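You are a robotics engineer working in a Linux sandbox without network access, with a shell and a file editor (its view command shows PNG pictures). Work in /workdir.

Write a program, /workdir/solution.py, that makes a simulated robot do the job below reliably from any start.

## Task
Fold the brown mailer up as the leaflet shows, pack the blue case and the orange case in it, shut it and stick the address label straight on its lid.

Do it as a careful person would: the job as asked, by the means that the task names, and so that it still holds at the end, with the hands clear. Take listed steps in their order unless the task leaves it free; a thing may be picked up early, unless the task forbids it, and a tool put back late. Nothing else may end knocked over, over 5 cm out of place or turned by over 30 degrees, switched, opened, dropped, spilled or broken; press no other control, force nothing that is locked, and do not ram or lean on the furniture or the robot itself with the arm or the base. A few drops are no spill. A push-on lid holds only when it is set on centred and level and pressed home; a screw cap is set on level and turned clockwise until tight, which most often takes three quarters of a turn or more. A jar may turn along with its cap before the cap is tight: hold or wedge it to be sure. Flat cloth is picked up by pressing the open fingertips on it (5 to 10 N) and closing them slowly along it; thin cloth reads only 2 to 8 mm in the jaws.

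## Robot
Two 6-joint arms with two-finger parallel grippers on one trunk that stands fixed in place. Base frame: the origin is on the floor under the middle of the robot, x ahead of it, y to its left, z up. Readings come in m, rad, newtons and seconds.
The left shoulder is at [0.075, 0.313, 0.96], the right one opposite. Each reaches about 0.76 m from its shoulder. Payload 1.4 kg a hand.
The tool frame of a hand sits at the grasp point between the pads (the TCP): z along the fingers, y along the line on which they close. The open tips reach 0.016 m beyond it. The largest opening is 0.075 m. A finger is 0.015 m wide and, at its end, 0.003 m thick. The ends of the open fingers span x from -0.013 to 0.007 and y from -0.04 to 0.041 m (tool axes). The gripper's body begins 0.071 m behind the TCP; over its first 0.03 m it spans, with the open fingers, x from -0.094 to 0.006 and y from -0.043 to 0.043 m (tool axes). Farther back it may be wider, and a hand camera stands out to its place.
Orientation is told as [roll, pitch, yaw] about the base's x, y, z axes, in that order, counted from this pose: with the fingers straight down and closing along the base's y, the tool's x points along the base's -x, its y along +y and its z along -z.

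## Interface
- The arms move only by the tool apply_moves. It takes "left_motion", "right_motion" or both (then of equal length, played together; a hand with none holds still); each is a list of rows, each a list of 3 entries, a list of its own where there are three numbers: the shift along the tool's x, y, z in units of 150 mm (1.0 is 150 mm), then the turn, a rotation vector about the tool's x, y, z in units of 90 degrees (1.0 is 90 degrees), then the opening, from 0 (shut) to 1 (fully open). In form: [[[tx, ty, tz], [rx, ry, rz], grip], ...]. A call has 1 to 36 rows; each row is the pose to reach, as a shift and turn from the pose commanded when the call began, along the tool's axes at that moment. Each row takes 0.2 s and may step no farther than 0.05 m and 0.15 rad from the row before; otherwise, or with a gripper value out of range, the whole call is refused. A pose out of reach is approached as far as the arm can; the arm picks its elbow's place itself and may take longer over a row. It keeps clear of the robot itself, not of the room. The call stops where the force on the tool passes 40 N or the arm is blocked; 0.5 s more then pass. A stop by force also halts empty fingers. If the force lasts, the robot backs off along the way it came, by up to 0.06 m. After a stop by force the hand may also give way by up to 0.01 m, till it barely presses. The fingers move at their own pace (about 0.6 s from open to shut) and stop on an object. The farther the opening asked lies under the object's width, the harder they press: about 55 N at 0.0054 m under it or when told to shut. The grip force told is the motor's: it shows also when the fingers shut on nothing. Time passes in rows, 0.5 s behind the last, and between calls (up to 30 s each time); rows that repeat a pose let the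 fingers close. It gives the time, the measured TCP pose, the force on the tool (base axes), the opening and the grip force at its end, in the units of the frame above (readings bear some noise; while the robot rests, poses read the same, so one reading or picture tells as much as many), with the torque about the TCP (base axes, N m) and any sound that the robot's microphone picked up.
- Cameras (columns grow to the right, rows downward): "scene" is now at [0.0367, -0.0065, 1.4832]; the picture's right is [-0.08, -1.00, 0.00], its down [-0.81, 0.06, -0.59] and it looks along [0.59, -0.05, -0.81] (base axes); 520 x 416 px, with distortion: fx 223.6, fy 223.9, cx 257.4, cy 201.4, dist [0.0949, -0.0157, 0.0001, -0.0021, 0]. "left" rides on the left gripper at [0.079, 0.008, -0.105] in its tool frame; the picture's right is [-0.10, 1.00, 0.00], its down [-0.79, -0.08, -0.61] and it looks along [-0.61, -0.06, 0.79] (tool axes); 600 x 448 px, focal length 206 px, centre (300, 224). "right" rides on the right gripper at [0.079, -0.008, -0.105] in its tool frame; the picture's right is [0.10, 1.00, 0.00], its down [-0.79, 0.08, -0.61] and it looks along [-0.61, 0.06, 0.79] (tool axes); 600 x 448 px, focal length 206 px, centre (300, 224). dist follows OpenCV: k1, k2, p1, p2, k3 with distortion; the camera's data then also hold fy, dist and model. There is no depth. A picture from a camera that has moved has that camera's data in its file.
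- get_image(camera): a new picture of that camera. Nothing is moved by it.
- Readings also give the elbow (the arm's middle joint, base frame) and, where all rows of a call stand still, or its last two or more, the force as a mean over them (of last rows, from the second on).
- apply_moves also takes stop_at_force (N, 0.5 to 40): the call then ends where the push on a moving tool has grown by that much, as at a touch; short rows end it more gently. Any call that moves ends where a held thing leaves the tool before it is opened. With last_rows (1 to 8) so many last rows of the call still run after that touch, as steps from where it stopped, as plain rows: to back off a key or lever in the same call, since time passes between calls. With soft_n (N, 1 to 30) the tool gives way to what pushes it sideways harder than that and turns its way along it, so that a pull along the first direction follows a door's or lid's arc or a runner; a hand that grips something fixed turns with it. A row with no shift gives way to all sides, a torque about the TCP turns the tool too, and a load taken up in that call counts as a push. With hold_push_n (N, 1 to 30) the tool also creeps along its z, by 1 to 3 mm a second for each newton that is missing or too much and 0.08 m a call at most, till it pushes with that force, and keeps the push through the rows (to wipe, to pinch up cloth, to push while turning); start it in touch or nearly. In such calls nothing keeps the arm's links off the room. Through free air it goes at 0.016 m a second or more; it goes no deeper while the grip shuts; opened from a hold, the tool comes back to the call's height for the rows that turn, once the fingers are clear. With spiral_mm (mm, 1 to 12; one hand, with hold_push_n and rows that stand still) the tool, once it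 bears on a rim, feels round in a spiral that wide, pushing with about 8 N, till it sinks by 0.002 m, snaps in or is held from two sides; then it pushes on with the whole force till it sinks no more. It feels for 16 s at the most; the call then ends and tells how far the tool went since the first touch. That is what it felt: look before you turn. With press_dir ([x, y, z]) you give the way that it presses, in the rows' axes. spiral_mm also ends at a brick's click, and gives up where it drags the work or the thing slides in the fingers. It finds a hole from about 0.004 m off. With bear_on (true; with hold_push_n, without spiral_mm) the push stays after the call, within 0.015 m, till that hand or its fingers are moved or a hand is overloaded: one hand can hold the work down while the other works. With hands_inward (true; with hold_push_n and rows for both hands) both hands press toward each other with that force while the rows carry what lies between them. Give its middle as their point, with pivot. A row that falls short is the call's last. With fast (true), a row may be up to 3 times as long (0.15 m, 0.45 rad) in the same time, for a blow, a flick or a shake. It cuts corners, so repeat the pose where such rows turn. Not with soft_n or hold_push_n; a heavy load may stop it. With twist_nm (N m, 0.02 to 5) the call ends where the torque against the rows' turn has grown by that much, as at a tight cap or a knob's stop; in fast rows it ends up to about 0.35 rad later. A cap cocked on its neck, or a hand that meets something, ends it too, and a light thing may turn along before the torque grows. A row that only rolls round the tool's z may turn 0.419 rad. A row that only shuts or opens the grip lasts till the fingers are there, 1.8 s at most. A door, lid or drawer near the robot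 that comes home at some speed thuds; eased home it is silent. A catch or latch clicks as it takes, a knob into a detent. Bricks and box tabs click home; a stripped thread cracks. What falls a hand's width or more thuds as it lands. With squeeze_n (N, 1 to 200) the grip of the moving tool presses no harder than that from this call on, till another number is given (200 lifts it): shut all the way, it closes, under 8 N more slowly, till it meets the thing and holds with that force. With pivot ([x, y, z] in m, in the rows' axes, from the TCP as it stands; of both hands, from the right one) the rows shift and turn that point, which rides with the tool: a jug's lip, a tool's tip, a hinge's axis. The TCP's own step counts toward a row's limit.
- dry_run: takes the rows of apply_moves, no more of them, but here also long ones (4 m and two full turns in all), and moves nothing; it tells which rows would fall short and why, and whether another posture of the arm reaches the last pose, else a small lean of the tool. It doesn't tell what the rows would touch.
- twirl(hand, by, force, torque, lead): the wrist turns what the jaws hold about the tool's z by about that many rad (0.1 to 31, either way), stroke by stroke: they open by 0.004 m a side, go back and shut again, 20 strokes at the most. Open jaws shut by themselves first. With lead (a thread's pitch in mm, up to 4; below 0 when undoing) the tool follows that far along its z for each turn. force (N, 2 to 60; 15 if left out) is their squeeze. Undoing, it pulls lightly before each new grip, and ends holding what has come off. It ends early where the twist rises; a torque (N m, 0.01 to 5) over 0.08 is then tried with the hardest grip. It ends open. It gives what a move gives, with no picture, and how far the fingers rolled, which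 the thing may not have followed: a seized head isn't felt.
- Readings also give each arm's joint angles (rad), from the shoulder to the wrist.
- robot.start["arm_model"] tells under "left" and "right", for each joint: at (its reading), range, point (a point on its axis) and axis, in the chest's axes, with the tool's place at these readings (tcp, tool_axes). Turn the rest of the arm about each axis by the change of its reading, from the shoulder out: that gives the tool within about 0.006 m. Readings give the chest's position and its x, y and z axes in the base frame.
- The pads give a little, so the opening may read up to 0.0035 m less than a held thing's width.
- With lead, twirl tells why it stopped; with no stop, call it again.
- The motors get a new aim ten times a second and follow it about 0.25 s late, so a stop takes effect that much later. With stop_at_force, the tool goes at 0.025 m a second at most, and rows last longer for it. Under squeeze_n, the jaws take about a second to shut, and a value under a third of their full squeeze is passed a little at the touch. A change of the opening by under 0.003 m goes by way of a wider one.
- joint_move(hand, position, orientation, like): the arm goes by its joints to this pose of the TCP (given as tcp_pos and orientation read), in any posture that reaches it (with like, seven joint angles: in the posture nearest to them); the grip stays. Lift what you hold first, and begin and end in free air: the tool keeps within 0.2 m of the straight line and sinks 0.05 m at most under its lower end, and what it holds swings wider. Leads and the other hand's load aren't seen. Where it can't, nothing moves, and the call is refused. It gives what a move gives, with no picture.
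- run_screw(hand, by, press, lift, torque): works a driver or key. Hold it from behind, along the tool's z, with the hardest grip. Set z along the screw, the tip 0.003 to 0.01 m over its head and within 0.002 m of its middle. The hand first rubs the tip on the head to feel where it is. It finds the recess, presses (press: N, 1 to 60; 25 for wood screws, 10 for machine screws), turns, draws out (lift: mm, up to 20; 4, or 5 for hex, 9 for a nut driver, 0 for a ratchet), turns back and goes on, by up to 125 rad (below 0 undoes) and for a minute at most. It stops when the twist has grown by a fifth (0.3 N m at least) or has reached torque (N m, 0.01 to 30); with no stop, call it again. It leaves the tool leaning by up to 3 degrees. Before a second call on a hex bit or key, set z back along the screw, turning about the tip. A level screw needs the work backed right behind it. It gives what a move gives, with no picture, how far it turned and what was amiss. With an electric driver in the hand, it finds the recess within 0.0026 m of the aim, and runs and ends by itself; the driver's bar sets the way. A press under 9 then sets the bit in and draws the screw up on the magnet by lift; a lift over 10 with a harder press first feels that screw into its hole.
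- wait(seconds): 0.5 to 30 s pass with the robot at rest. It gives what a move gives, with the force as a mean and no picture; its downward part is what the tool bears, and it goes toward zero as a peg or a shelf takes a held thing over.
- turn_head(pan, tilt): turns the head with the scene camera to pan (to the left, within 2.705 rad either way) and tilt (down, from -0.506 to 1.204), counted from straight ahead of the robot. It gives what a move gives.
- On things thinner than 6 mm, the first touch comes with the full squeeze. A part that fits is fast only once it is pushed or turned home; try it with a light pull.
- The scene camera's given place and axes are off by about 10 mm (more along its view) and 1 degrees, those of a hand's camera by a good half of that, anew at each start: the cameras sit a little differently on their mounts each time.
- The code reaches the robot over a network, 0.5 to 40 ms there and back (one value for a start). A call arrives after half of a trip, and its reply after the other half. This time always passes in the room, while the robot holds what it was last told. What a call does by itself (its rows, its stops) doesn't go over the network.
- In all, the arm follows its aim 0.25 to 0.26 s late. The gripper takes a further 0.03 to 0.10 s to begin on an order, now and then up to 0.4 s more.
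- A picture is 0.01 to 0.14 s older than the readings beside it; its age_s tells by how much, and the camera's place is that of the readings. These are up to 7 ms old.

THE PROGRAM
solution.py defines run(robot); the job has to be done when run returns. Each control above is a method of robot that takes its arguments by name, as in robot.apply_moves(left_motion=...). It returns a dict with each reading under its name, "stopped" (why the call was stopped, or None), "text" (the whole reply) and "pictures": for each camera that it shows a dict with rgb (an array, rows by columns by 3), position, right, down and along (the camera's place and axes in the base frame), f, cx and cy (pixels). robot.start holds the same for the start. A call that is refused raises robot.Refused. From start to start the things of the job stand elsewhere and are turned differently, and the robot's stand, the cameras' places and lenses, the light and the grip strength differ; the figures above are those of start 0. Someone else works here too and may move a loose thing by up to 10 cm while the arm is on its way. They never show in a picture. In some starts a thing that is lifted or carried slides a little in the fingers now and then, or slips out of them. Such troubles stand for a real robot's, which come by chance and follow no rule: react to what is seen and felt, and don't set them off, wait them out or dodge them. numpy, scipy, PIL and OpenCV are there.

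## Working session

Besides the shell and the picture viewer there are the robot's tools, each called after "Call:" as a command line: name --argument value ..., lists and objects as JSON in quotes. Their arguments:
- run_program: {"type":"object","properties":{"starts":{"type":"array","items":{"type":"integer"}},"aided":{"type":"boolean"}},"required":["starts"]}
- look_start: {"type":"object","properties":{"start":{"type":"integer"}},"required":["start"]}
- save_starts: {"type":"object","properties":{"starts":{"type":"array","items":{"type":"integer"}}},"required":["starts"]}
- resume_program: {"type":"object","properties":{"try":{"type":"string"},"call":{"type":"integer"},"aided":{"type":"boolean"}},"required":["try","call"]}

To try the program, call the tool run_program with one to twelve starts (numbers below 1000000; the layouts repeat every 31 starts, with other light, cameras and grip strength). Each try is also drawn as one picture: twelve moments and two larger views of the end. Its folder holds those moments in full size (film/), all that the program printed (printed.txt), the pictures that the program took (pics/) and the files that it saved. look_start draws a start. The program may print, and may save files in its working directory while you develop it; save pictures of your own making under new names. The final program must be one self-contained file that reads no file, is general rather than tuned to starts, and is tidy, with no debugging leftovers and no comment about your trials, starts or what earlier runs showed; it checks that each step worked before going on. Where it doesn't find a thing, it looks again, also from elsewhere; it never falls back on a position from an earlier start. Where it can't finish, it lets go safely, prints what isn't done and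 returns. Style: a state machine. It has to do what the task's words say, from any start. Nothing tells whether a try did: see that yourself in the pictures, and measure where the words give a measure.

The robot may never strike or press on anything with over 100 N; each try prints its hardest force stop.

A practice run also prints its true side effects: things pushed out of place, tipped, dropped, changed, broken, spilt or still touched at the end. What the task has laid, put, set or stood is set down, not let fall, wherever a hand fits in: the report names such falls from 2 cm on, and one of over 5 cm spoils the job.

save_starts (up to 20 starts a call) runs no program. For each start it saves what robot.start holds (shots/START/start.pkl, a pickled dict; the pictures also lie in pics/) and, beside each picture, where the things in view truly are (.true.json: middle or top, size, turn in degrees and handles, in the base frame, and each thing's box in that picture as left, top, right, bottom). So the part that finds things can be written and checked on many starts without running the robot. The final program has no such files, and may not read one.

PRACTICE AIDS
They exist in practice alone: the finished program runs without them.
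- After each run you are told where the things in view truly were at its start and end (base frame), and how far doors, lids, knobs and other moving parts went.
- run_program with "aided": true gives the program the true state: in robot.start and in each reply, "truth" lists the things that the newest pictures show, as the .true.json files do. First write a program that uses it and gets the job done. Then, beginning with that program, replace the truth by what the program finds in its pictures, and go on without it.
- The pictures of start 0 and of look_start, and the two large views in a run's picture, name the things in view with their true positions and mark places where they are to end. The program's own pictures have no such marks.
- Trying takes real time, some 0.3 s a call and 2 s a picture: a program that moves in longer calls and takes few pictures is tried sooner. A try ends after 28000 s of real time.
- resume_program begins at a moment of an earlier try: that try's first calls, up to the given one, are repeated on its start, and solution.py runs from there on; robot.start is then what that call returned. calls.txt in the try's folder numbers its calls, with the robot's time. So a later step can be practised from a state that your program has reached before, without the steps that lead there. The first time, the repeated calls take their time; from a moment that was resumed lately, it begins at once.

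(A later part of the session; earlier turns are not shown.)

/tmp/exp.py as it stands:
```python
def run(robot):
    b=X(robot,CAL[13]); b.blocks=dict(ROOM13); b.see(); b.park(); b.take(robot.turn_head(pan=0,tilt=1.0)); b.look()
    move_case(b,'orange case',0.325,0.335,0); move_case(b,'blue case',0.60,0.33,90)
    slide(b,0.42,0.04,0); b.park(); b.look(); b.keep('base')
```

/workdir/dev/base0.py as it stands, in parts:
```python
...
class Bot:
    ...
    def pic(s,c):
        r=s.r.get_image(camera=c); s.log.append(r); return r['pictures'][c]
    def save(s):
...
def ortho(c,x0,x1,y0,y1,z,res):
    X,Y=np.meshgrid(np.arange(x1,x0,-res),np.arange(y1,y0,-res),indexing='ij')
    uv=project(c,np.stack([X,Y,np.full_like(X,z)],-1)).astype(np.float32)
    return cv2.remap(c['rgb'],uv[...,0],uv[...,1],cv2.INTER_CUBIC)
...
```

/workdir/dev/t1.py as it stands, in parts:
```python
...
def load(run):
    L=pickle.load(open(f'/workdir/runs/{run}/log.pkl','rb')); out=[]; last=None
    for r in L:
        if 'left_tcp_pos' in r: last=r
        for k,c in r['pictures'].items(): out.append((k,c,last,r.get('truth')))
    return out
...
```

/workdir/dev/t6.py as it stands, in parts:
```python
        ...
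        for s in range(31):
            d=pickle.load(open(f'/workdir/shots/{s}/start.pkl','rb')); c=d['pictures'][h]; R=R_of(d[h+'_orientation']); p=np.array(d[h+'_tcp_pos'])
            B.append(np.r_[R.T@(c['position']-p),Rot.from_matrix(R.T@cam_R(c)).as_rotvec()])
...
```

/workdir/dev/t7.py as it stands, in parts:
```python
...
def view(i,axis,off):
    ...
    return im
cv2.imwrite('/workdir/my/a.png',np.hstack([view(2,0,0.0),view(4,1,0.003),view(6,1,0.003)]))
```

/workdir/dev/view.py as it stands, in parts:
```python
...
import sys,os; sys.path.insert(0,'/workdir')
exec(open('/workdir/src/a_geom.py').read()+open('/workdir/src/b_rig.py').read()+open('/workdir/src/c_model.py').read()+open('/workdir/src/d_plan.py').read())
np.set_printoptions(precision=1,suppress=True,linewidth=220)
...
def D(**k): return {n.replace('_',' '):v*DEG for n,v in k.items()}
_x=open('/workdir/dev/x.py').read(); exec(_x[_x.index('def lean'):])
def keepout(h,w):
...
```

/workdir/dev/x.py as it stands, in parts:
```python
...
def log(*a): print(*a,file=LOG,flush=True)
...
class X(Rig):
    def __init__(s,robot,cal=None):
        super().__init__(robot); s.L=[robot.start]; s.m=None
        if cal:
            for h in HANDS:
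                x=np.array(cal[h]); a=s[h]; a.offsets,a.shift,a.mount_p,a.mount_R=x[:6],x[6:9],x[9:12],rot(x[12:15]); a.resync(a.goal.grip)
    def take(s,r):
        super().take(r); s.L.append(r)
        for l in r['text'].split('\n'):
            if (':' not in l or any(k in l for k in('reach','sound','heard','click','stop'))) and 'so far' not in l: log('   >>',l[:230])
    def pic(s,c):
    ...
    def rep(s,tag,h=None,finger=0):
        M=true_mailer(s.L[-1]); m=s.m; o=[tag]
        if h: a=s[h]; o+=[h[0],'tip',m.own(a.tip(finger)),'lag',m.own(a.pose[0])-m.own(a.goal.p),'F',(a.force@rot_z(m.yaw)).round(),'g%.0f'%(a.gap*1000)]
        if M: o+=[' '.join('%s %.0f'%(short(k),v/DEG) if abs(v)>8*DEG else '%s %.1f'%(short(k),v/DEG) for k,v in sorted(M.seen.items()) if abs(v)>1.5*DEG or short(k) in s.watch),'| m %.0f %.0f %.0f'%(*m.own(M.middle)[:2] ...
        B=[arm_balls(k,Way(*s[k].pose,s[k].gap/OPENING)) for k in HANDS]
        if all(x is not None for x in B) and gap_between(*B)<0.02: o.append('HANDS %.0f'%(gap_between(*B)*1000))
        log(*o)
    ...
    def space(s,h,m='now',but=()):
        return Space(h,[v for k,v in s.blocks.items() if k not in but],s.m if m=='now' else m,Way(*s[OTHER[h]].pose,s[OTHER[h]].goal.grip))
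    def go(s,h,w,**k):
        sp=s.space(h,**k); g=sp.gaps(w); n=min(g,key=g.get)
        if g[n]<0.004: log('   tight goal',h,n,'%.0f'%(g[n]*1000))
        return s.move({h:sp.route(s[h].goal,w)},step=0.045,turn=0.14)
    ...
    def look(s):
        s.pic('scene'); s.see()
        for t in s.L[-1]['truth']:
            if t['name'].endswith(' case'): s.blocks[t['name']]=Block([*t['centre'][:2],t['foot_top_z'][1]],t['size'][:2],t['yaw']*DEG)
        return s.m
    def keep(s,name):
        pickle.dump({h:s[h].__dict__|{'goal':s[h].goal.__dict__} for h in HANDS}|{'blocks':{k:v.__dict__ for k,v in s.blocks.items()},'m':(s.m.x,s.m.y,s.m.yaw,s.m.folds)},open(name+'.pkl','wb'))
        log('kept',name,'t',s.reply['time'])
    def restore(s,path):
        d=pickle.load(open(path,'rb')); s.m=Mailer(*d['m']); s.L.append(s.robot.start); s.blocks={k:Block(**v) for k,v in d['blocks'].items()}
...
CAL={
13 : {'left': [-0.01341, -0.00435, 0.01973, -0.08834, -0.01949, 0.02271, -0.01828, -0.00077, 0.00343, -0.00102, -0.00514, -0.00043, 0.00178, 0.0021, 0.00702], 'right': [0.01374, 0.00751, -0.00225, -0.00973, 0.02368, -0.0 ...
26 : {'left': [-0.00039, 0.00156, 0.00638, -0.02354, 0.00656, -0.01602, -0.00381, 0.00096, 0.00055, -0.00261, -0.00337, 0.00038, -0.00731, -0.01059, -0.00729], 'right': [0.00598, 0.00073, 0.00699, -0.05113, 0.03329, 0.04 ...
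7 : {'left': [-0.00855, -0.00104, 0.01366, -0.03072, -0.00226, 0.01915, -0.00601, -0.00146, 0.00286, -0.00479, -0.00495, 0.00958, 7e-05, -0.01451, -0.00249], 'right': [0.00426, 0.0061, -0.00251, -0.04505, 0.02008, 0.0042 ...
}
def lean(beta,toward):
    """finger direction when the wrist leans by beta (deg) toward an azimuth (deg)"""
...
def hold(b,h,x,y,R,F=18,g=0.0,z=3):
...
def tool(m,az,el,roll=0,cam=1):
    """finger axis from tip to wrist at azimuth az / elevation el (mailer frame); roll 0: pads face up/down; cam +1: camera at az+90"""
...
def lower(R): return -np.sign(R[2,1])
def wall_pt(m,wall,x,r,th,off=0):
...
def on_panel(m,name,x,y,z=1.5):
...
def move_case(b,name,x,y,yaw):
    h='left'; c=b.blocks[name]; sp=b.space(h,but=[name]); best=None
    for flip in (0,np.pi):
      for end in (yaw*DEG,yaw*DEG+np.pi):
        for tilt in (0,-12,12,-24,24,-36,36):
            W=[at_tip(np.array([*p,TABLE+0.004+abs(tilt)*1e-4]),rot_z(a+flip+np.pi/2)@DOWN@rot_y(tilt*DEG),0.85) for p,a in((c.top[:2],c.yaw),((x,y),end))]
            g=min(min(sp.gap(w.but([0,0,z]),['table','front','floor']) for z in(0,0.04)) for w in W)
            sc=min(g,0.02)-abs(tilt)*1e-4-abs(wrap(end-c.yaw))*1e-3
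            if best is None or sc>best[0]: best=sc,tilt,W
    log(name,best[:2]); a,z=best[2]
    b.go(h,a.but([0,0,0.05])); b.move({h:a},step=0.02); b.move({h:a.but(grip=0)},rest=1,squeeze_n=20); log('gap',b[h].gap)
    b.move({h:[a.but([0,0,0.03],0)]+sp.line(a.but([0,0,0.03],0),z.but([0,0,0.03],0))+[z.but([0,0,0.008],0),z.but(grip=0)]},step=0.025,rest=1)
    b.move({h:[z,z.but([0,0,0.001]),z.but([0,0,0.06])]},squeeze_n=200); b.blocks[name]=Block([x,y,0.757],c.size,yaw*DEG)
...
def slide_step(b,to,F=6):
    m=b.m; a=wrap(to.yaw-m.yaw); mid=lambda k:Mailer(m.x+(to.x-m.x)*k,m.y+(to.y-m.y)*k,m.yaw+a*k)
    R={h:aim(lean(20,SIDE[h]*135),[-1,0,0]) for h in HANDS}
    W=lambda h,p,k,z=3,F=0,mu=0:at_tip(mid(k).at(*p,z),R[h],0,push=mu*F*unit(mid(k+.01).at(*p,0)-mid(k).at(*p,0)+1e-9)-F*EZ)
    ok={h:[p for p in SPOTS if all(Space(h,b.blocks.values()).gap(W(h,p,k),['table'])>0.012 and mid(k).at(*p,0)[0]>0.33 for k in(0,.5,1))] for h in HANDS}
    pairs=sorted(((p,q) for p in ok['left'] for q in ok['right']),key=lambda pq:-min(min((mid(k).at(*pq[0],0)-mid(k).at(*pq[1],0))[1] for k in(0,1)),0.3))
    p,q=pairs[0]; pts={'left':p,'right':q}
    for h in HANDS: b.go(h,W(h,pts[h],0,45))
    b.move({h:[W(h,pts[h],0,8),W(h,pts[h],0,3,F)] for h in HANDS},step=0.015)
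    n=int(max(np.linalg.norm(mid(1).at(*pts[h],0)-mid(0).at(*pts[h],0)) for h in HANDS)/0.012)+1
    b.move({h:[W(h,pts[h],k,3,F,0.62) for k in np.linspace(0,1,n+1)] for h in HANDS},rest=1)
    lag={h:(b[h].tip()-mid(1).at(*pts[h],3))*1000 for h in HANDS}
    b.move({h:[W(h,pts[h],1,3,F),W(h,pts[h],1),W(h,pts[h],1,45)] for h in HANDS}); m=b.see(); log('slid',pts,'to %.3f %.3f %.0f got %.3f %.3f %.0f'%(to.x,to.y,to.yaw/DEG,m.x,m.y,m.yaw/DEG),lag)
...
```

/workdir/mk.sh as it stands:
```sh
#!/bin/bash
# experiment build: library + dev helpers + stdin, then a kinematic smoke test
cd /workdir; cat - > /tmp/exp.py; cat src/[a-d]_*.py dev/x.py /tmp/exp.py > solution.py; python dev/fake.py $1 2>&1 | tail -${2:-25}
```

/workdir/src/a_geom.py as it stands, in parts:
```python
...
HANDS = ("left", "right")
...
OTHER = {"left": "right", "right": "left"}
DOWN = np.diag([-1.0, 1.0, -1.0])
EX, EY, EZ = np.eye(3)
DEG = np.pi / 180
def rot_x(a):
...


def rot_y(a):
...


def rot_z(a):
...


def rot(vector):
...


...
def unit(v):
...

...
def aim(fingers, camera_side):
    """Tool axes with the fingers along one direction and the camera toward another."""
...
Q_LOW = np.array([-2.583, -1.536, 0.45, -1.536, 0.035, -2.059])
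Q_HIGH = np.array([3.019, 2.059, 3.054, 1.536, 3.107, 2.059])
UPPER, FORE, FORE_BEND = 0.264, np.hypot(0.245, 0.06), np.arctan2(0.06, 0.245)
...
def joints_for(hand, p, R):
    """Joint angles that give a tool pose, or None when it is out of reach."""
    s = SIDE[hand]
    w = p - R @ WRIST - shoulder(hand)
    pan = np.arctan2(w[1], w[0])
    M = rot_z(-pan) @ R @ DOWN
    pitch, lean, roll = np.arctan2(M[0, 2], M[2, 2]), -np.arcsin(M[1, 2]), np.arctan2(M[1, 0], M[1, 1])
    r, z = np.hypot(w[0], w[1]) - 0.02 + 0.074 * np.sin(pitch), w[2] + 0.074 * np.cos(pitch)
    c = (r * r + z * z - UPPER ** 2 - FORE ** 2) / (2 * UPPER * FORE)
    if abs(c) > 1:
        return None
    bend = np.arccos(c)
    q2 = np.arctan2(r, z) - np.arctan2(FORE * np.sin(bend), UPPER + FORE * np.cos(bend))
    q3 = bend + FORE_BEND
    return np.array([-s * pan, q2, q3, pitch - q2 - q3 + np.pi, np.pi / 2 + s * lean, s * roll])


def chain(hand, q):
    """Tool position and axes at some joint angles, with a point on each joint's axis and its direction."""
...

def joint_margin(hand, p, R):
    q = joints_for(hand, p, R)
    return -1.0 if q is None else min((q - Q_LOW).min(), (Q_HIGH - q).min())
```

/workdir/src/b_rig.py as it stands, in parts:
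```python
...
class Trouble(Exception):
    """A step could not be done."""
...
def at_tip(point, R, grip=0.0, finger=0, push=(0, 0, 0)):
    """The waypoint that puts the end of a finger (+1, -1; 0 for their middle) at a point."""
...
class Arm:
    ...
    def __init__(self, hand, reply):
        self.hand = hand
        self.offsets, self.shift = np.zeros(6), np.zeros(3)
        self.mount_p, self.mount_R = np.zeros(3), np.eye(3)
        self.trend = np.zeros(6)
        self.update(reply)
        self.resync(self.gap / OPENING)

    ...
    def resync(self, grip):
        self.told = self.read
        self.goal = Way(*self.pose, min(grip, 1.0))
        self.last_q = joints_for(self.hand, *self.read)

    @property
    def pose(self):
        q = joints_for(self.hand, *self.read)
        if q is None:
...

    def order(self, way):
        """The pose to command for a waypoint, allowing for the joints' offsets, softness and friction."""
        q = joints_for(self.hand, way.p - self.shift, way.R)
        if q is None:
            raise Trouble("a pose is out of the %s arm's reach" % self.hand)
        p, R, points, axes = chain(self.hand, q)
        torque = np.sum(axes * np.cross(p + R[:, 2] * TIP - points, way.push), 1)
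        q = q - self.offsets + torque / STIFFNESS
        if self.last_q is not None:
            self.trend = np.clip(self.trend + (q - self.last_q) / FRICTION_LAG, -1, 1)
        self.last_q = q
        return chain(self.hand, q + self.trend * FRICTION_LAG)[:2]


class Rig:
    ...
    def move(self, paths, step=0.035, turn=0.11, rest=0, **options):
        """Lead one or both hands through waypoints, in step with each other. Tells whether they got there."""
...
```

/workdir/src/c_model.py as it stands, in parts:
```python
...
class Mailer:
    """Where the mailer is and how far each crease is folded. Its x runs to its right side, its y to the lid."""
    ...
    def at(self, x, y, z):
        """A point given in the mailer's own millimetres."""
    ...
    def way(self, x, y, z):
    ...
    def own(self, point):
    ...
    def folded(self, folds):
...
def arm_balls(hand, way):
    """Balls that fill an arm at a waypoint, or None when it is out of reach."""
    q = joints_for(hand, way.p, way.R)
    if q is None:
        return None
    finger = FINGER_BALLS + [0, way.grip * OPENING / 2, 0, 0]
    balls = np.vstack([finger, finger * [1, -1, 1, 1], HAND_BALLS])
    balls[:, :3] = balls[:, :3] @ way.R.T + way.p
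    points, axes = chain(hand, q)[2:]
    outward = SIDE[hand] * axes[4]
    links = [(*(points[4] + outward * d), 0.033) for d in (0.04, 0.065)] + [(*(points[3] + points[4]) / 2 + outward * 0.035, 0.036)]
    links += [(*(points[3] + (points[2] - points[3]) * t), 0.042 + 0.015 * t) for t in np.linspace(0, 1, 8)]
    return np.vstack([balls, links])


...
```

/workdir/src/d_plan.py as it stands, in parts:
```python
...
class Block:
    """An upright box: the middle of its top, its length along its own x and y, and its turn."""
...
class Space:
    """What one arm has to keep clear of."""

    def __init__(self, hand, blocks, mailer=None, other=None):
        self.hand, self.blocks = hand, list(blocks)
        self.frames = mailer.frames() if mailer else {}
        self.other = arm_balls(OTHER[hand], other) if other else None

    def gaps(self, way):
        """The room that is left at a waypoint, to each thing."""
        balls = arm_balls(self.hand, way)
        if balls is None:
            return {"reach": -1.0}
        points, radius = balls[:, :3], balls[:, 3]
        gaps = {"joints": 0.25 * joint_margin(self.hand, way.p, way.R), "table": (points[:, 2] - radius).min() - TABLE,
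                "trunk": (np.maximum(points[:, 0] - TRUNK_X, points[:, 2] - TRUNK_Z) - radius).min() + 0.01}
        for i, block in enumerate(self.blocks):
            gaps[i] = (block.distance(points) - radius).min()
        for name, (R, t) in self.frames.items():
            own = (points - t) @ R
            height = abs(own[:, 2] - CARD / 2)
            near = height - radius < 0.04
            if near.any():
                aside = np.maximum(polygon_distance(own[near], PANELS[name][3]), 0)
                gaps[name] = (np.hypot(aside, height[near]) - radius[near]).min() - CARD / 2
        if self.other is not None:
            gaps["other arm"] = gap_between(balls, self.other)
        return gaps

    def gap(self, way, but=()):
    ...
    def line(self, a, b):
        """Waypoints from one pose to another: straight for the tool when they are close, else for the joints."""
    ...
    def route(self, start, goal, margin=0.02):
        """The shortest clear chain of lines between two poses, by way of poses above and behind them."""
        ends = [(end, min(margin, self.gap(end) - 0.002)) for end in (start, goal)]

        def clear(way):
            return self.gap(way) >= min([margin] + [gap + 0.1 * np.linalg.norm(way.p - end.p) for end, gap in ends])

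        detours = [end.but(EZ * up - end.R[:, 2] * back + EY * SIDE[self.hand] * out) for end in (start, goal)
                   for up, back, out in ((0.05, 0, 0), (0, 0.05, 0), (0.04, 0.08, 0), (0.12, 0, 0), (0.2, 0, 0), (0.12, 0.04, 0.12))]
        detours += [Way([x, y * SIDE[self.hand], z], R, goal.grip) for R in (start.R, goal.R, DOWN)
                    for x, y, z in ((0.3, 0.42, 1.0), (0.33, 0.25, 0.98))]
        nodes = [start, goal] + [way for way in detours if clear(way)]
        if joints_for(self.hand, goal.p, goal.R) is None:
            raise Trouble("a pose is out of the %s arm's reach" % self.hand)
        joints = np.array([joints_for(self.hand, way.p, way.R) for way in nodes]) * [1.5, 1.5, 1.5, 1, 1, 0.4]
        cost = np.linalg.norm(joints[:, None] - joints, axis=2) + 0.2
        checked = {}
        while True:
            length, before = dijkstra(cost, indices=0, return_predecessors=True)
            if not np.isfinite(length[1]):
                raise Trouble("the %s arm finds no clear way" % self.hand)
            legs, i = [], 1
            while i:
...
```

```bash
cd /workdir && python - <<'E'
import re
s=open('src/a_geom.py').read()
s=s.replace('"""Joint angles that give a tool pose, or None when it is out of reach."""','"""Joint angles that give a tool pose, or come nearest to it."""')
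s=s.replace("""    c = (r * r + z * z - UPPER ** 2 - FORE ** 2) / (2 * UPPER * FORE)
    if abs(c) > 1:
        return None
    bend = np.arccos(c)
""","""    bend = np.arccos(np.clip((r * r + z * z - UPPER ** 2 - FORE ** 2) / (2 * UPPER * FORE), -1, 1))
""")
s=s[:s.index("\n\ndef joint_margin")]
open('src/a_geom.py','w').write(s)
s=open('src/b_rig.py').read()
s=s.replace("""        q = joints_for(self.hand, *self.read)
        if q is None:
            return self.read
        p, R = chain(self.hand, q + self.offsets)[:2]
""","""        p, R = chain(self.hand, joints_for(self.hand, *self.read) + self.offsets)[:2]
""")
s=s.replace("""        if q is None:
            raise Trouble("a pose is out of the %s arm's reach" % self.hand)
""","")
s=s.replace("""        if self.last_q is not None:
            self.trend""","""        self.trend""")
s=s.replace("""    def order(self, way):""","""    def joint_margin(self, way):
        q = joints_for(self.hand, way.p - self.shift, way.R) - self.offsets
        return min((q - Q_LOW).min(), (Q_HIGH - q).min())

    def order(self, way):""")
s=s.replace("        self.last_q = joints_for(self.hand, *self.read)\n","        self.last_q = joints_for(self.hand, *self.read)\n")
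open('src/b_rig.py','w').write(s)
s=open('src/c_model.py').read()
s=s.replace('''at a waypoint, or None when it is out of reach."""
    q = joints_for(hand, way.p, way.R)
    if q is None:
        return None
''','''at a waypoint."""
''').replace("chain(hand, q)[2:]","chain(hand, joints_for(hand, way.p, way.R))[2:]")
open('src/c_model.py','w').write(s)
s=open('src/d_plan.py').read()
s=s.replace("""    def __init__(self, hand, blocks, mailer=None, other=None):
        self.hand, self.blocks = hand, list(blocks)""","""    def __init__(self, arm, blocks, mailer=None, other=None):
        self.arm, self.hand, self.blocks = arm, arm.hand, dict(blocks)""").replace("arm_balls(OTHER[hand], other)","arm_balls(OTHER[arm.hand], other)")
s=s.replace("""        if balls is None:
            return {"reach": -1.0}
""","").replace("joint_margin(self.hand, way.p, way.R)","self.arm.joint_margin(way)")
s=s.replace("""for i, block in enumerate(self.blocks):
            gaps[i]""","""for name, block in self.blocks.items():
            gaps[name]""")
s=s.replace("""        if joints_for(self.hand, goal.p, goal.R) is None:
            raise Trouble("a pose is out of the %s arm's reach" % self.hand)
""","")
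s=s.replace("""        ends = [(end""","""        if self.arm.joint_margin(goal) < 0:
            raise Trouble("a pose is out of the %s arm's reach" % self.hand)
        ends = [(end""")
open('src/d_plan.py','w').write(s)
s=open('dev/x.py').read()
s=s.replace("Space(h,[v for k,v in s.blocks.items() if k not in but]","Space(s[h],{k:v for k,v in s.blocks.items() if k not in but}").replace("Space(h,b.blocks.values())","Space(b[h],b.blocks)")
s=s.replace("if (':' not in l or","if l and (':' not in l or")
s=s.replace("    def go(s,h,w,**k):","""    def mv(s,h,*ways,check=True,**k):
        sp=s.space(h,m=None)
        for w in ways:
            g=sp.gaps(w); g.pop('table'); n=min(g,key=g.get)
            if g[n]<0.006 and check: log('   CHECK',h,n,'%.0f'%(g[n]*1000),'at',s.m.own(w.p).round())
        return s.move({h:list(ways)},**k)
    def go(s,h,w,**k):""")
open('dev/x.py','w').write(s)
E
grep -n "self.trend" src/b_rig.py; ./mk.sh v < <(cat /tmp/exp.py)
```

```text
41:        self.trend = np.zeros(6)
76:        self.trend = np.clip(self.trend + (q - self.last_q) / FRICTION_LAG, -1, 1)
78:        return chain(self.hand, q + self.trend * FRICTION_LAG)[:2]
orange case (np.float64(0.011717916522094723), -24)
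gap 0.0
blue case (np.float64(-0.02805675989011042), -24)
gap 0.0
slid {'left': (-100, 75), 'right': (170, 0)} to 0.392 0.051 -44 got 0.431 -0.007 -88 {'left': array([-47.7,  16.5, -17.6]), 'right': array([ -8.6,  11.2, -17.1])}
slid {'left': (-100, 75), 'right': (170, 0)} to 0.392 0.051 -44 got 0.431 -0.007 -88 {'left': array([-47.7,  16.5, -17.6]), 'right': array([ -8.6,  11.2, -17.1])}
slid {'left': (-100, 75), 'right': (170, 0)} to 0.392 0.051 -44 got 0.431 -0.007 -88 {'left': array([-47.7,  16.5, -17.6]), 'right': array([ -8.6,  11.2, -17.1])}
slid {'left': (-100, 75), 'right': (170, 0)} to 0.392 0.051 -44 got 0.431 -0.007 -88 {'left': array([-47.7,  16.5, -17.6]), 'right': array([ -8.6,  11.2, -17.1])}
slid {'left': (-100, 75), 'right': (170, 0)} to 0.392 0.051 -44 got 0.431 -0.007 -88 {'left': array([-47.7,  16.5, -17.6]), 'right': array([ -8.6,  11.2, -17.1])}
slid {'left': (-100, 75), 'right': (170, 0)} to 0.392 0.051 -44 got 0.431 -0.007 -88 {'left': array([-47.7,  16.5, -17.6]), 'right': array([ -8.6,  11.2, -17.1])}
slid {'left': (-100, 75), 'right': (170, 0)} to 0.392 0.051 -44 got 0.431 -0.007 -88 {'left': array([-47.7,  16.5, -17.6]), 'right': array([ -8.6,  11.2, -17.1])}
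kept base t 0.0
fake time 116
```

```bash
cd /workdir && sed -i 's/0.60,0.33,90/0.585,0.30,90/' /tmp/exp.py && cp /tmp/exp.py /tmp/e2.py && ./mk.sh v < /tmp/e2.py | head -4
```

```text
orange case (np.float64(0.011717916522094723), -24)
gap 0.0
blue case (np.float64(-0.02805675989011042), -24)
gap 0.0
```

```bash
cd /workdir && python - <<'E'
s=open('dev/x.py').read()
s=s.replace("for tilt in (0,-12,12,-24,24,-36,36):","for tilt,side in [(t,s) for t in (0,-12,12,-24,24,-36,36) for s in (0,-9,9)]:")
s=s.replace("TABLE+0.004+abs(tilt)*1e-4]),rot_z(a+flip+np.pi/2)@DOWN@rot_y(tilt*DEG)","TABLE+0.004+abs(tilt)*1e-4+abs(side)*4e-4]),rot_z(a+flip+np.pi/2)@DOWN@rot_x(side*DEG)@rot_y(tilt*DEG)")
s=s.replace("-abs(tilt)*1e-4-abs(wrap","-abs(tilt)*1e-4-abs(side)*5e-4-abs(wrap").replace("best=sc,tilt,W","best=sc,(tilt,side),W")
open('dev/x.py','w').write(s)
E
./mk.sh v < /tmp/e2.py | head -4
```

```text
orange case (np.float64(0.011717916522094723), (-24, 0))
gap 0.0
blue case (0.011337217455485727, (-24, 9))
gap 0.0
```

Call:
run_program --starts '[13]' --aided true

```text
start 13: the program ran to its end; ended at 77 s after 28 calls; force stops 0; side effects: none; picture: runs/040_start13/film.png
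truly, at the start (base frame, m): brown mailer middle [0.431, -0.007, 0.741], turned -88.0 degrees; blue case middle [0.578, 0.268, 0.748], turned 11.0 degrees; brown mailer inside top [0.435, -0.006, 0.743], turned -88.0 degrees; orange case middle [0.593, 0.175, 0.748], turned 90.0 degrees; address label middle [0.512, -0.339, 0.815], turned -79.0 degrees; brown mailer right front ear middle [0.359, -0.11, 0.741], turned to -0.0 degrees (shut 90.0, open 0.0); brown mailer right outer wall middle [0.434, -0.118, 0.741], turned to -0.0 degrees (shut 90.0, open 0.0); brown mailer front wall middle [0.354, -0.009, 0.741], turned to 0.0 degrees (shut 90.0, open 0.0); brown mailer right wall top middle [0.435, -0.148, 0.741], turned to -0.0 degrees (shut 90.0, open 0.0); brown mailer left front ear middle [0.352, 0.092, 0.741], turned to -0.0 degrees (shut 90.0, open 0.0); brown mailer right inner wall middle [0.436, -0.178, 0.741], turned to -0.0 degrees (shut 90.0, open 0.0); brown mailer left inner wall middle [0.426, 0.165, 0.741], turned to -0.0 degrees (shut 90.0, open 0.0); brown mailer left wall top middle [0.427, 0.135, 0.741], turned to -0.0 degrees (shut 90.0, open 0.0); brown mailer left outer wall middle [0.428, 0.104, 0.741], turned to -0.0 degrees (shut 90.0, open 0.0); brown mailer right back ear middle [0.51, -0.106, 0.741], turned to 0.0 degrees (shut 90.0, open 0.0); brown mailer back wall middle [0.508, -0.004, 0.741], turned to -0.0 degrees (shut 90.0, open 0.0)
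truly, at the end (base frame, m): brown mailer middle [0.424, 0.047, 0.742], turned -2.0 degrees; blue case middle [0.607, 0.296, 0.748], turned 7.0 degrees; brown mailer inside top [0.424, 0.051, 0.743], turned -2.0 degrees; orange case middle [0.328, 0.332, 0.748], turned 0.0 degrees; address label middle [0.512, -0.339, 0.815], turned -79.0 degrees; yellow lead middle [0.363, 0.462, 0.743]; green lead middle [0.447, 0.462, 0.743]; yellow plug middle [0.34, 0.588, 0.747], turned 5.0 degrees; yellow plug middle [0.386, 0.588, 0.747], turned 1.0 degrees; green plug middle [0.424, 0.588, 0.747], turned 177.0 degrees; brown mailer tuck flap middle [0.433, 0.271, 0.741], turned to 0.0 degrees (shut 90.0, open 0.0); brown mailer left lid wing middle [0.338, 0.203, 0.742], turned to 0.1 degrees (shut 90.0, open 0.0); green plug middle [0.47, 0.588, 0.747], turned 1.0 degrees; label feeder middle [0.559, -0.33, 0.777], turned -79.0 degrees; brown mailer lid middle [0.43, 0.199, 0.742], turned to -0.0 degrees (shut 90.0, open 0.0); brown mailer left back ear middle [0.325, 0.126, 0.742], turned to 0.1 degrees (shut 90.0, open 0.0)
truly, parts that move: brown mailer right front ear turns from 90 (shut) to 0 (open) degrees: -0 at the start, -0 to -0 on the way, -0 at the end; brown mailer right outer wall turns from 90 (shut) to 0 (open) degrees: -0 at the start, -0 to 0.1 on the way, 0 at the end; brown mailer front wall turns from 90 (shut) to 0 (open) degrees: 0 at the start, 0 to 0.1 on the way, -0 at the end; brown mailer right wall top turns from 90 (shut) to 0 (open) degrees: -0 at the start, -0.1 to -0 on the way, -0.1 at the end; brown mailer left front ear turns from 90 (shut) to 0 (open) degrees: -0 at the start, -0 to 0.1 on the way, 0.1 at the end; brown mailer right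 inner wall turns from 90 (shut) to 0 (open) degrees: -0 at the start, -0 to 0.1 on the way, 0.1 at the end; brown mailer left inner wall turns from 90 (shut) to 0 (open) degrees: -0 at the start, -0 to -0 on the way, -0 at the end; brown mailer left wall top turns from 90 (shut) to 0 (open) degrees: -0 at the start, -0 to -0 on the way, 0 at the end
```

```bash
cd /workdir && ./l; tail -2 $(ls -d runs/*|tail -1)/calls.txt
```

```text
orange case (np.float64(0.011717916522094723), (-24, 0))
gap 0.0439
blue case (0.011337217455485727, (-24, 9))
gap 0.0008
slid {'left': (-100, 75), 'right': (170, 0)} to 0.392 0.051 -44 got 0.400 0.055 -47 {'left': array([-6. ,  1.5, -1.2]), 'right': array([2.3, 6.1, 1.5])}
slid {'left': (-40, 222), 'right': (100, -75)} to 0.420 0.040 0 got 0.424 0.047 -2 {'left': array([-8.1, -2.5, -1.2]), 'right': array([7.2, 5. , 2.1])}
kept base t 76.9
27 76.9 s apply_moves
28 76.9 s get_image
```

```bash
cd /workdir && cat >> dev/x.py <<'E'
def lid_way(m,th,r,B,g=.6,x=0,off=0,N=0,T=0,down=0,cam=(-1,0,0),az=90):
    """finger end at flat distance r from the back crease, lid and flap bent elastically"""
    M=m.folded({'back':th*DEG,'lid':min(th*.55,9)*DEG,'flap':min(th*.17,3)*DEG}); n='back' if r<55 else 'lid' if r<151 else 'flap'
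    p,Q=on_panel(M,n,x,49.4+r,1.5-off); u=unit(p-m.at(x,49.4,1.5)); v=np.cross(m.way(1,0,0),u)
    R=m.aim(lean(B,az),cam); f=np.sign(R[:,1]@m.way(0,1,-0.001)) if g else 0
    w=at_tip(p,R,g,f,push=-N*u+T*v-down*EZ); w.f=f; return w
E
./mk.sh <<'E'
def run(robot):
    b=X(robot,CAL[13]); b.restore('/workdir/runs/040_start13/base.pkl'); m=b.m; b.watch=('back','lid','front','flap')
    hold(b,'right',0,-10,m.aim(lean(30,-115),[-1,0,0]),16); m=b.m; h='left'
    W=lambda *a,**k:lid_way(m,*a,**k); f=W(0,0,8).f
    b.go(h,W(0,209,8,off=-30))
    b.mv(h,W(0,209,8,off=-6),W(0,209,8,down=2),W(0,198.6,8,N=2,down=2.5),W(0,198.6,8,N=3.5,down=2.5),step=0.01); b.rep('in',h,f)
    for th in (5,12,18,24): b.mv(h,W(th,198.6,8,off=1,N=3,T=min(th/12,1.2)),step=0.012); b.rep('up %d'%th,h,f)
    b.mv(h,W(12,198.6,8,off=1,N=2.5,T=.5),W(12,215,8),step=0.02); b.rep('released',h,f)
    b.mv(h,W(4,218,45),W(0,212,45,down=1),W(0,185,50,down=1),step=0.02); b.rep('under',h,f)
    b.mv(h,*[W(th,180,55,off=2,T=1.3) for th in (8,16,24,32,40)],step=0.02,rest=5); b.rep('up',h,f)
    b.mv(h,*[W(th,180,55,off=2) for th in (30,20,10)],W(5,220,55),step=0.02); b.rep('down',h,f)
    b.look(); b.keep('set')
E
```

```text
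/workdir/solution.py:44: RuntimeWarning: invalid value encountered in divide
  return v / np.linalg.norm(v)
   CHECK left switches 5 at [ -0. 257.  29.]
   CHECK left switches -6 at [  0. 232.  29.]
   CHECK left switches 2 at [  0. 268.  57.]
fake time 25
```

Call:
resume_program --try "runs/040_start13" --call 28 --aided true

```text
start 13: the program ran to its end; ended at 103 s after 13 calls; force stops 0; side effects: pin mailer is still touched; picture: runs/041_start13/film.png
truly, at the start (base frame, m): brown mailer middle [0.431, -0.007, 0.741], turned -88.0 degrees; blue case middle [0.578, 0.268, 0.748], turned 11.0 degrees; brown mailer inside top [0.435, -0.006, 0.743], turned -88.0 degrees; orange case middle [0.593, 0.175, 0.748], turned 90.0 degrees; address label middle [0.512, -0.339, 0.815], turned -79.0 degrees; brown mailer right front ear middle [0.359, -0.11, 0.741], turned to -0.0 degrees (shut 90.0, open 0.0); brown mailer right outer wall middle [0.434, -0.118, 0.741], turned to -0.0 degrees (shut 90.0, open 0.0); brown mailer front wall middle [0.354, -0.009, 0.741], turned to 0.0 degrees (shut 90.0, open 0.0); brown mailer right wall top middle [0.435, -0.148, 0.741], turned to -0.0 degrees (shut 90.0, open 0.0); brown mailer left front ear middle [0.352, 0.092, 0.741], turned to -0.0 degrees (shut 90.0, open 0.0); brown mailer right inner wall middle [0.436, -0.178, 0.741], turned to -0.0 degrees (shut 90.0, open 0.0); brown mailer left inner wall middle [0.426, 0.165, 0.741], turned to -0.0 degrees (shut 90.0, open 0.0); brown mailer left wall top middle [0.427, 0.135, 0.741], turned to -0.0 degrees (shut 90.0, open 0.0); brown mailer left outer wall middle [0.428, 0.104, 0.741], turned to -0.0 degrees (shut 90.0, open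 0.0); brown mailer right back ear middle [0.51, -0.106, 0.741], turned to 0.0 degrees (shut 90.0, open 0.0); brown mailer back wall middle [0.508, -0.004, 0.741], turned to -0.0 degrees (shut 90.0, open 0.0)
truly, at the end (base frame, m): brown mailer middle [0.424, 0.047, 0.741], turned -2.0 degrees; blue case middle [0.607, 0.296, 0.748], turned 7.0 degrees; brown mailer inside top [0.424, 0.051, 0.743], turned -2.0 degrees; orange case middle [0.328, 0.332, 0.748], turned 0.0 degrees; address label middle [0.512, -0.339, 0.815], turned -79.0 degrees; brown mailer tuck flap middle [0.433, 0.267, 0.774], turned to 0.8 degrees (shut 90.0, open 0.0); brown mailer front wall middle [0.421, -0.03, 0.742], turned to 0.1 degrees (shut 90.0, open 0.0); brown mailer back wall middle [0.427, 0.124, 0.741], turned to -0.0 degrees (shut 90.0, open 0.0); brown mailer left outer wall middle [0.313, 0.051, 0.741], turned to 0.0 degrees (shut 90.0, open 0.0); brown mailer right outer wall middle [0.535, 0.043, 0.742], turned to 0.0 degrees (shut 90.0, open 0.0); brown mailer left front ear middle [0.32, -0.024, 0.742], turned to 0.1 degrees (shut 90.0, open 0.0); brown mailer right front ear middle [0.522, -0.032, 0.742], turned to 0.0 degrees (shut 90.0, open 0.0); brown mailer lid middle [0.43, 0.198, 0.754], turned to 15.4 degrees (shut 90.0, open 0.0); brown mailer left back ear middle [0.326, 0.127, 0.742], turned to 0.1 degrees (shut 90.0, open 0.0); brown mailer right back ear middle [0.528, 0.119, 0.742], turned to 0.0 degrees (shut 90.0, open 0.0); brown mailer left wall top middle [0.282, 0.053, 0.742], turned to -0.0 degrees (shut 90.0, open 0.0)
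truly, parts that move: brown mailer right front ear turns from 90 (shut) to 0 (open) degrees: -0 at the start, -0 to -0 on the way, 0 at the end; brown mailer right outer wall turns from 90 (shut) to 0 (open) degrees: -0 at the start, -0 to 0.1 on the way, 0 at the end; brown mailer front wall turns from 90 (shut) to 0 (open) degrees: 0 at the start, 0 to 0.1 on the way, 0.1 at the end; brown mailer right wall top turns from 90 (shut) to 0 (open) degrees: -0 at the start, -0.1 to -0 on the way, -0.1 at the end; brown mailer left front ear turns from 90 (shut) to 0 (open) degrees: -0 at the start, -0 to 0.1 on the way, 0.1 at the end; brown mailer right inner wall turns from 90 (shut) to 0 (open) degrees: -0 at the start, -0 to 0.1 on the way, 0.1 at the end; brown mailer left inner wall turns from 90 (shut) to 0 (open) degrees: -0 at the start, -0 to -0 on the way, -0 at the end; brown mailer left wall top turns from 90 (shut) to 0 (open) degrees: -0 at the start, -0 to -0 on the way, -0 at the end
solution.py:44: RuntimeWarning: invalid value encountered in divide
  return v / np.linalg.norm(v)
```

```bash
cd /workdir && sed -i 's#^cat \(.*\)#cat \1; tail -1 $(ls -d /workdir/runs/*|tail -1)/calls.txt#' l && ./l
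```

```text
hold r tip [ -1.  -13.    1.4] lag [-1.  -2.8 -1.6] F [ 1. -2. 19.] g0 back -0.0 front 0.0 lid 0.0 | m 0 0 0 
in l tip [ -3.9 246.2  -1.5] lag [-3.6 -1.7 -2.8] F [0. 4. 3.] g45 back 0.0 flap 0.0 front 0.0 lid 0.0 | m 0 0 0 
up 5 l tip [ -3.3 244.7  24.1] lag [-3.1 -1.8 -1.2] F [ 0.  3. -0.] g45 back 4.4 flap 0.6 front 0.0 lid 4.0 | m 0 0 0 
up 12 l tip [ -1.  224.7  60.3] lag [ -1.  -13.5   1.9] F [-2.  0. -1.] g45 back 0.5 flap 1.0 front 0.1 lid -0.8 | m 0 0 0 
up 18 l tip [ -0.1 212.6  85.7] lag [ -0.1 -15.3   1.8] F [-0. -1. -0.] g45 back 0.5 flap 1.0 front 0.1 lid -0.8 | m 0 0 0 
up 24 l tip [ -0.6 201.6 102.7] lag [ -0.7 -16.6   0.5] F [ 0.  1. -1.] g45 back 0.5 flap 1.0 front 0.1 lid -0.8 | m 0 0 0 
released l tip [  0.  253.5  66.9] lag [ 0.1 -0.6  0.8] F [-1. -0. -0.] g45 back 0.5 flap 1.0 front 0.1 lid -0.8 | m 0 0 0 
   CHECK left switches 5 at [ -0. 257.  29.]
   CHECK left switches -6 at [  0. 232.  29.]
   >> the left forearm leant on something, up to 6 N
under l tip [  5.7 245.1   1.4] lag [ 5.  10.  -0.2] F [-1. -1.  1.] g45 back 0.5 flap 1.0 front 0.1 lid -0.8 | m 0 0 0 
   >> the left forearm leant on something, up to 5 N
up l tip [  6.1 175.9 135.6] lag [5.2 2.  4.6] F [3. 3. 1.] g45 back 12 flap 6.4 front 0.1 lid 45 | m 0 0 0 
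   CHECK left switches 2 at [  0. 268.  57.]
down l tip [ -0.6 268.4  29.8] lag [-0.7  0.9  0.2] F [-2. -1. -0.] g45 back -0.0 flap 0.8 front 0.1 lid 15 | m 0 0 0 
kept set t 103.3
41 103.3 s get_image
```

```bash
cd /workdir && cat > /tmp/o.py <<'E'
import sys; sys.path.insert(0,'/workdir/dev')
from base0 import *
ims=[]
for s in range(31):
    c=pickle.load(open(f'/workdir/shots/{s}/start.pkl','rb'))['pictures']['scene']; r=0.004
    im=ortho(c,0.12,0.88,-0.48,0.68,0.74,r)[...,::-1].copy(); im=np.clip(im*(190/np.percentile(im,80)),0,255).astype(np.uint8)
    for x in (0.2,0.46,0.7): v=int((0.88-x)/r); cv2.line(im,(0,v),(900,v),(0,0,255),1)
    for y in (-0.2,0.04,0.4): u=int((0.68-y)/r); cv2.line(im,(u,0),(u,900),(0,0,255),1)
    cv2.putText(im,str(s),(2,186),0,0.6,(0,255,0),2); ims.append(im)
while len(ims)%5: ims.append(ims[0]*0)
cv2.imwrite('/workdir/my/a.png',np.vstack([np.hstack(ims[i:i+5]) for i in range(0,len(ims),5)]))
E
python /tmp/o.py
```

```text
(no output)
```

View /workdir/my/a.png

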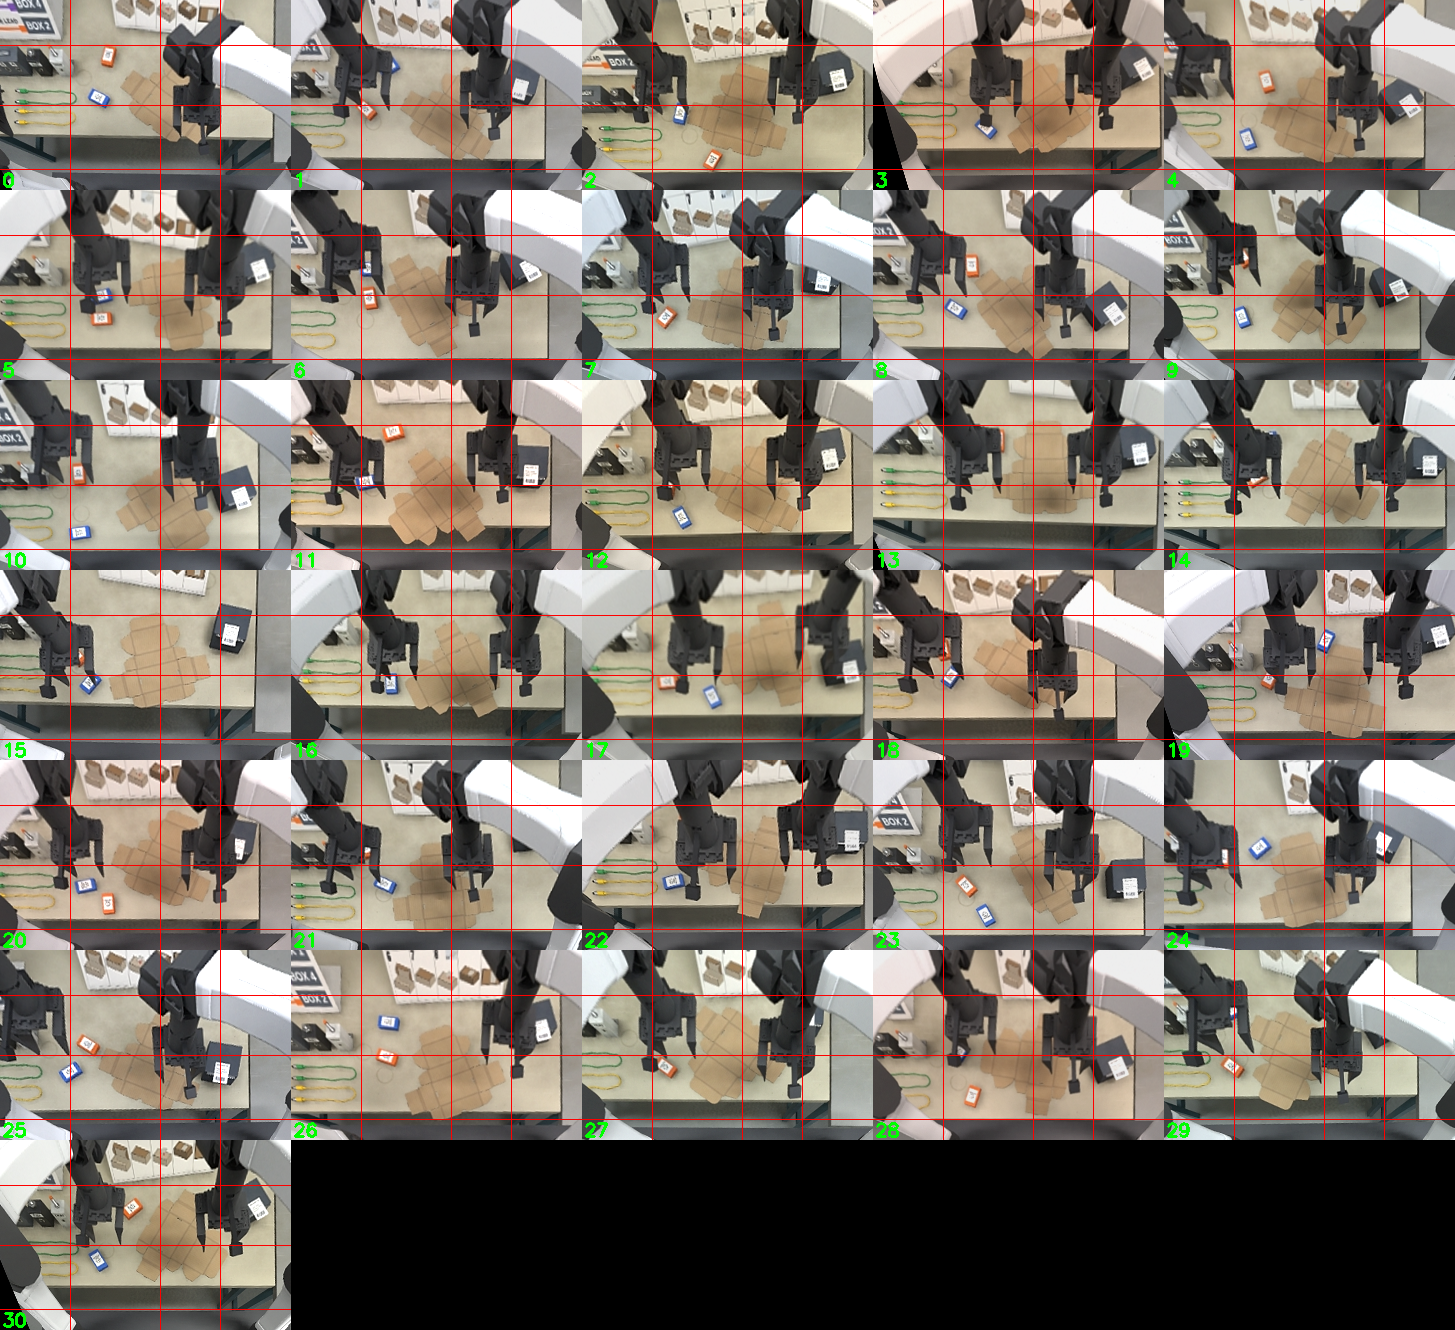

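```bash
cd /workdir && cat >> dev/x.py <<'E'
def toolq(m,az,el,gam=0,cam=1,roll=0):
    """as tool(), then swung by gam about the pads' normal toward the camera side"""
    return tool(m,az,el,roll,cam)@rot_y(-gam*DEG)
E
cat > dev/opt.py <<'E'
exec(open('/workdir/dev/view.py').read())
class A0(Arm):
    def __init__(s,h): s.hand=h; s.offsets=np.zeros(6); s.shift=np.zeros(3)
ARM={h:A0(h) for h in HANDS}
def room(e,yl,yr,xf):
    return {'switches':Block([e+0.31,yl+0.26,0.83],[0.08,0.52],0),'chart':Block([e+0.47,yl+0.3,1.0],[0.09,0.52],0),'leaflet':Block([e+0.53,yl-0.42,1.0],[0.06,0.36],0),'feeder':Block([xf,yr-0.06,0.815],[0.12,0.12],0)}
def low(h,w,m,blocks,other=None,but=(),lim=0.012,tipfree=True):
    g=Space(ARM[h],blocks,m,other).gaps(w)
    return ' '.join('%s %.0f'%(k,v*1000) for k,v in sorted(g.items(),key=lambda a:a[1]) if v<lim and k not in but)
CASES=[(room(0.19,0.38,-0.24,0.5),0.44,-0.03),(room(0.21,0.49,-0.11,0.40),0.44,0.09),(room(0.33,0.45,-0.16,0.6),0.46,0.04)]
E
cat > /tmp/a.py <<'E'
exec(open('/workdir/dev/opt.py').read())
def pinch(m,th,el,gam,x=-25,r=172,front=0):
    M=m.folded({'back':th*DEG}); p,Q=on_panel(M,'flap',x,49.4+r); c=m.at(0,-49.4,1.5); F=rot(m.way(front*DEG,0,0)); p=c+F@(p-c)
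    return at_tip(p,toolq(m,90,el,gam),0.04),M
for bl,X,Y in CASES:
    m=Mailer(X,Y,0); print('---',X,Y)
    for gam in (0,20,35):
        R=toolq(m,90,45,gam); f=lower(R); w=at_tip(m.at(-25,228,2),R,.6,f); print('entry',gam,R[:,2].round(2),low('left',w,None,bl,but=['table']))
    hw=at_tip(m.at(0,-32,3),toolq(m,-90,47,15,-1),0); print('holder',low('right',hw,None,bl,but=['table']))
    for gam in (20,35):
        for th in (35,60,80,100,110):
            w,M=pinch(m,th,th,gam); print('pinch',gam,th,low('left',w,M,bl,hw,but=['flap']))
    for th,el in ((60,35),(75,45),(100,60),(120,70),(140,80)):
        M=m.folded({'back':th*DEG,'front':20*DEG}); w=at_tip(wall_pt(m,'back',0,45,th,3),toolq(m,90,el,20),0); print('push',th,low('left',w,M,bl,hw),'|',low('right',hw,M,bl,but=['table','floor']))
E
python /tmp/a.py
```

```text
--- 0.44 -0.03
entry 0 [-0.  -0.7 -0.7] 
entry 20 [ 0.3 -0.7 -0.7] 
entry 35 [ 0.6 -0.6 -0.6] 
holder 
pinch 20 35 
pinch 20 60 
pinch 20 80 
pinch 20 100 
pinch 20 110 joints -52
pinch 35 35 
pinch 35 60 
pinch 35 80 
pinch 35 100 
pinch 35 110 other arm 12
push 60 back 0 lid 2 flap 4 | front 6
push 75 back 0 lid 3 | front 6
push 100 back 0 lid 4 | front 6
push 120 back 0 lid 5 | front 6
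push 140 back 1 lid 6 | flap -9 lid -3 front 6
--- 0.44 0.09
entry 0 [-0.  -0.7 -0.7] 
entry 20 [ 0.3 -0.7 -0.7] 
entry 35 [ 0.6 -0.6 -0.6] 
holder 
pinch 20 35 
pinch 20 60 
pinch 20 80 
pinch 20 100 
pinch 20 110 
pinch 35 35 
pinch 35 60 
pinch 35 80 
pinch 35 100 
pinch 35 110 
push 60 back 0 lid 2 flap 4 | front 6
push 75 back 0 lid 3 | front 6
push 100 back 0 lid 4 | front 6
push 120 back 0 lid 5 | front 6
push 140 back 1 lid 6 | flap -9 lid -3 front 6
--- 0.46 0.04
entry 0 [-0.  -0.7 -0.7] 
entry 20 [ 0.3 -0.7 -0.7] 
entry 35 [ 0.6 -0.6 -0.6] 
holder 
pinch 20 35 
pinch 20 60 
pinch 20 80 
pinch 20 100 
pinch 20 110 
pinch 35 35 
pinch 35 60 
pinch 35 80 
pinch 35 100 
pinch 35 110 
push 60 back 0 lid 2 flap 4 | front 6
push 75 back 0 lid 3 | front 6
push 100 back 0 lid 4 | front 6
push 120 back 0 lid 5 | front 6
push 140 back 1 lid 6 | flap -9 lid -3 front 6
```

```bash
cd /workdir && cat > /tmp/a.py <<'E'
exec(open('/workdir/dev/opt.py').read())
from scipy.optimize import minimize
rng=np.random.default_rng(0)
ST=((22,38),(50,42),(90,50),(120,55),(142,60))
def build(v,m):
    hx,hy,az,el,roll,px,gam,de=v
    hw=at_tip(m.at(hx,hy,3),tool(m,az,el,roll,1),0); out=[]
    for th,e in ST:
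        out.append((m.folded({'back':84*DEG,'front':th*DEG}),at_tip(wall_pt(m,'front',px,44,th,3),toolq(m,-90,e+de*(th>60),gam,-1),0)))
    return hw,out
def score(v,show=False):
    s=[]
    for bl,X,Y in CASES[:2]:
        m=Mailer(X,Y,0); hw,out=build(v,m)
        for M,w in (out if show else out[::2]):
            s.append(Space(ARM['right'],bl,M,hw).gap(w,['front','table'])); s.append(Space(ARM['left'],bl,M).gap(hw,['floor','table','left outer']))
            if show: print(low('right',w,M,bl,hw,['front'],0.025),'|',low('left',hw,M,bl,None,['floor','table','left outer'],0.025))
    return -min(s)*1000+max(abs(v[0]-v[5])-60,0)*0.3+max(55-v[3],0)*0.5+max(abs(v[5])-60,0)+max(-125-v[0],0)+abs(v[6])*0.02
for v0 in ([-60,20,170,58,0,-10,0,0],[-110,20,170,65,0,-50,0,0],[-110,20,170,65,90,-50,0,0],[-60,20,170,58,90,-10,0,0]):
    best=np.array(v0,float); sb=score(best)
    for i in range(250):
        v=best+rng.normal(size=8)*[8,4,10,4,20,8,6,4]*(rng.random(8)<0.4); s=score(v)
        if s<sb: best,sb=v,s
    print(best.round(),sb); 
    score(best,True) if v0[4]==0 and v0[0]==-60 else 0
E
time python /tmp/a.py
```

```text
[-63.  50. 141.  58.  20. -15.  -9.   4.] 4.341127386870686
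feeder -4 table 12 | back -4 left wing -2 left back ear 1 lid 6 flap 17
feeder 20 | back -4 left wing -2 left back ear 1 lid 6 flap 17
 | back -4 left wing -2 left back ear 1 lid 6 flap 17
 | back -4 left wing -2 left back ear 1 lid 6 flap 17
 | back -4 left wing -2 left back ear 1 lid 6 flap 17
feeder -3 table 12 | back -4 left wing -2 left back ear 1 lid 6
feeder 11 | back -4 left wing -2 left back ear 1 lid 6
 | back -4 left wing -2 left back ear 1 lid 6
 | back -4 left wing -2 left back ear 1 lid 6
 | back -4 left wing -2 left back ear 1 lid 6
[-96.  18. 166.  56. -12. -40. -14.  -2.] 8.096569392954308
[-94.  21. 175.  56. 137. -39.   7.   3.] 10.483436920405198
[-77.  31. 201.  56.  98. -26. -10.  -3.] 4.56022650538467
real	0m22.716s
user	0m22.158s
sys	0m0.744s
```

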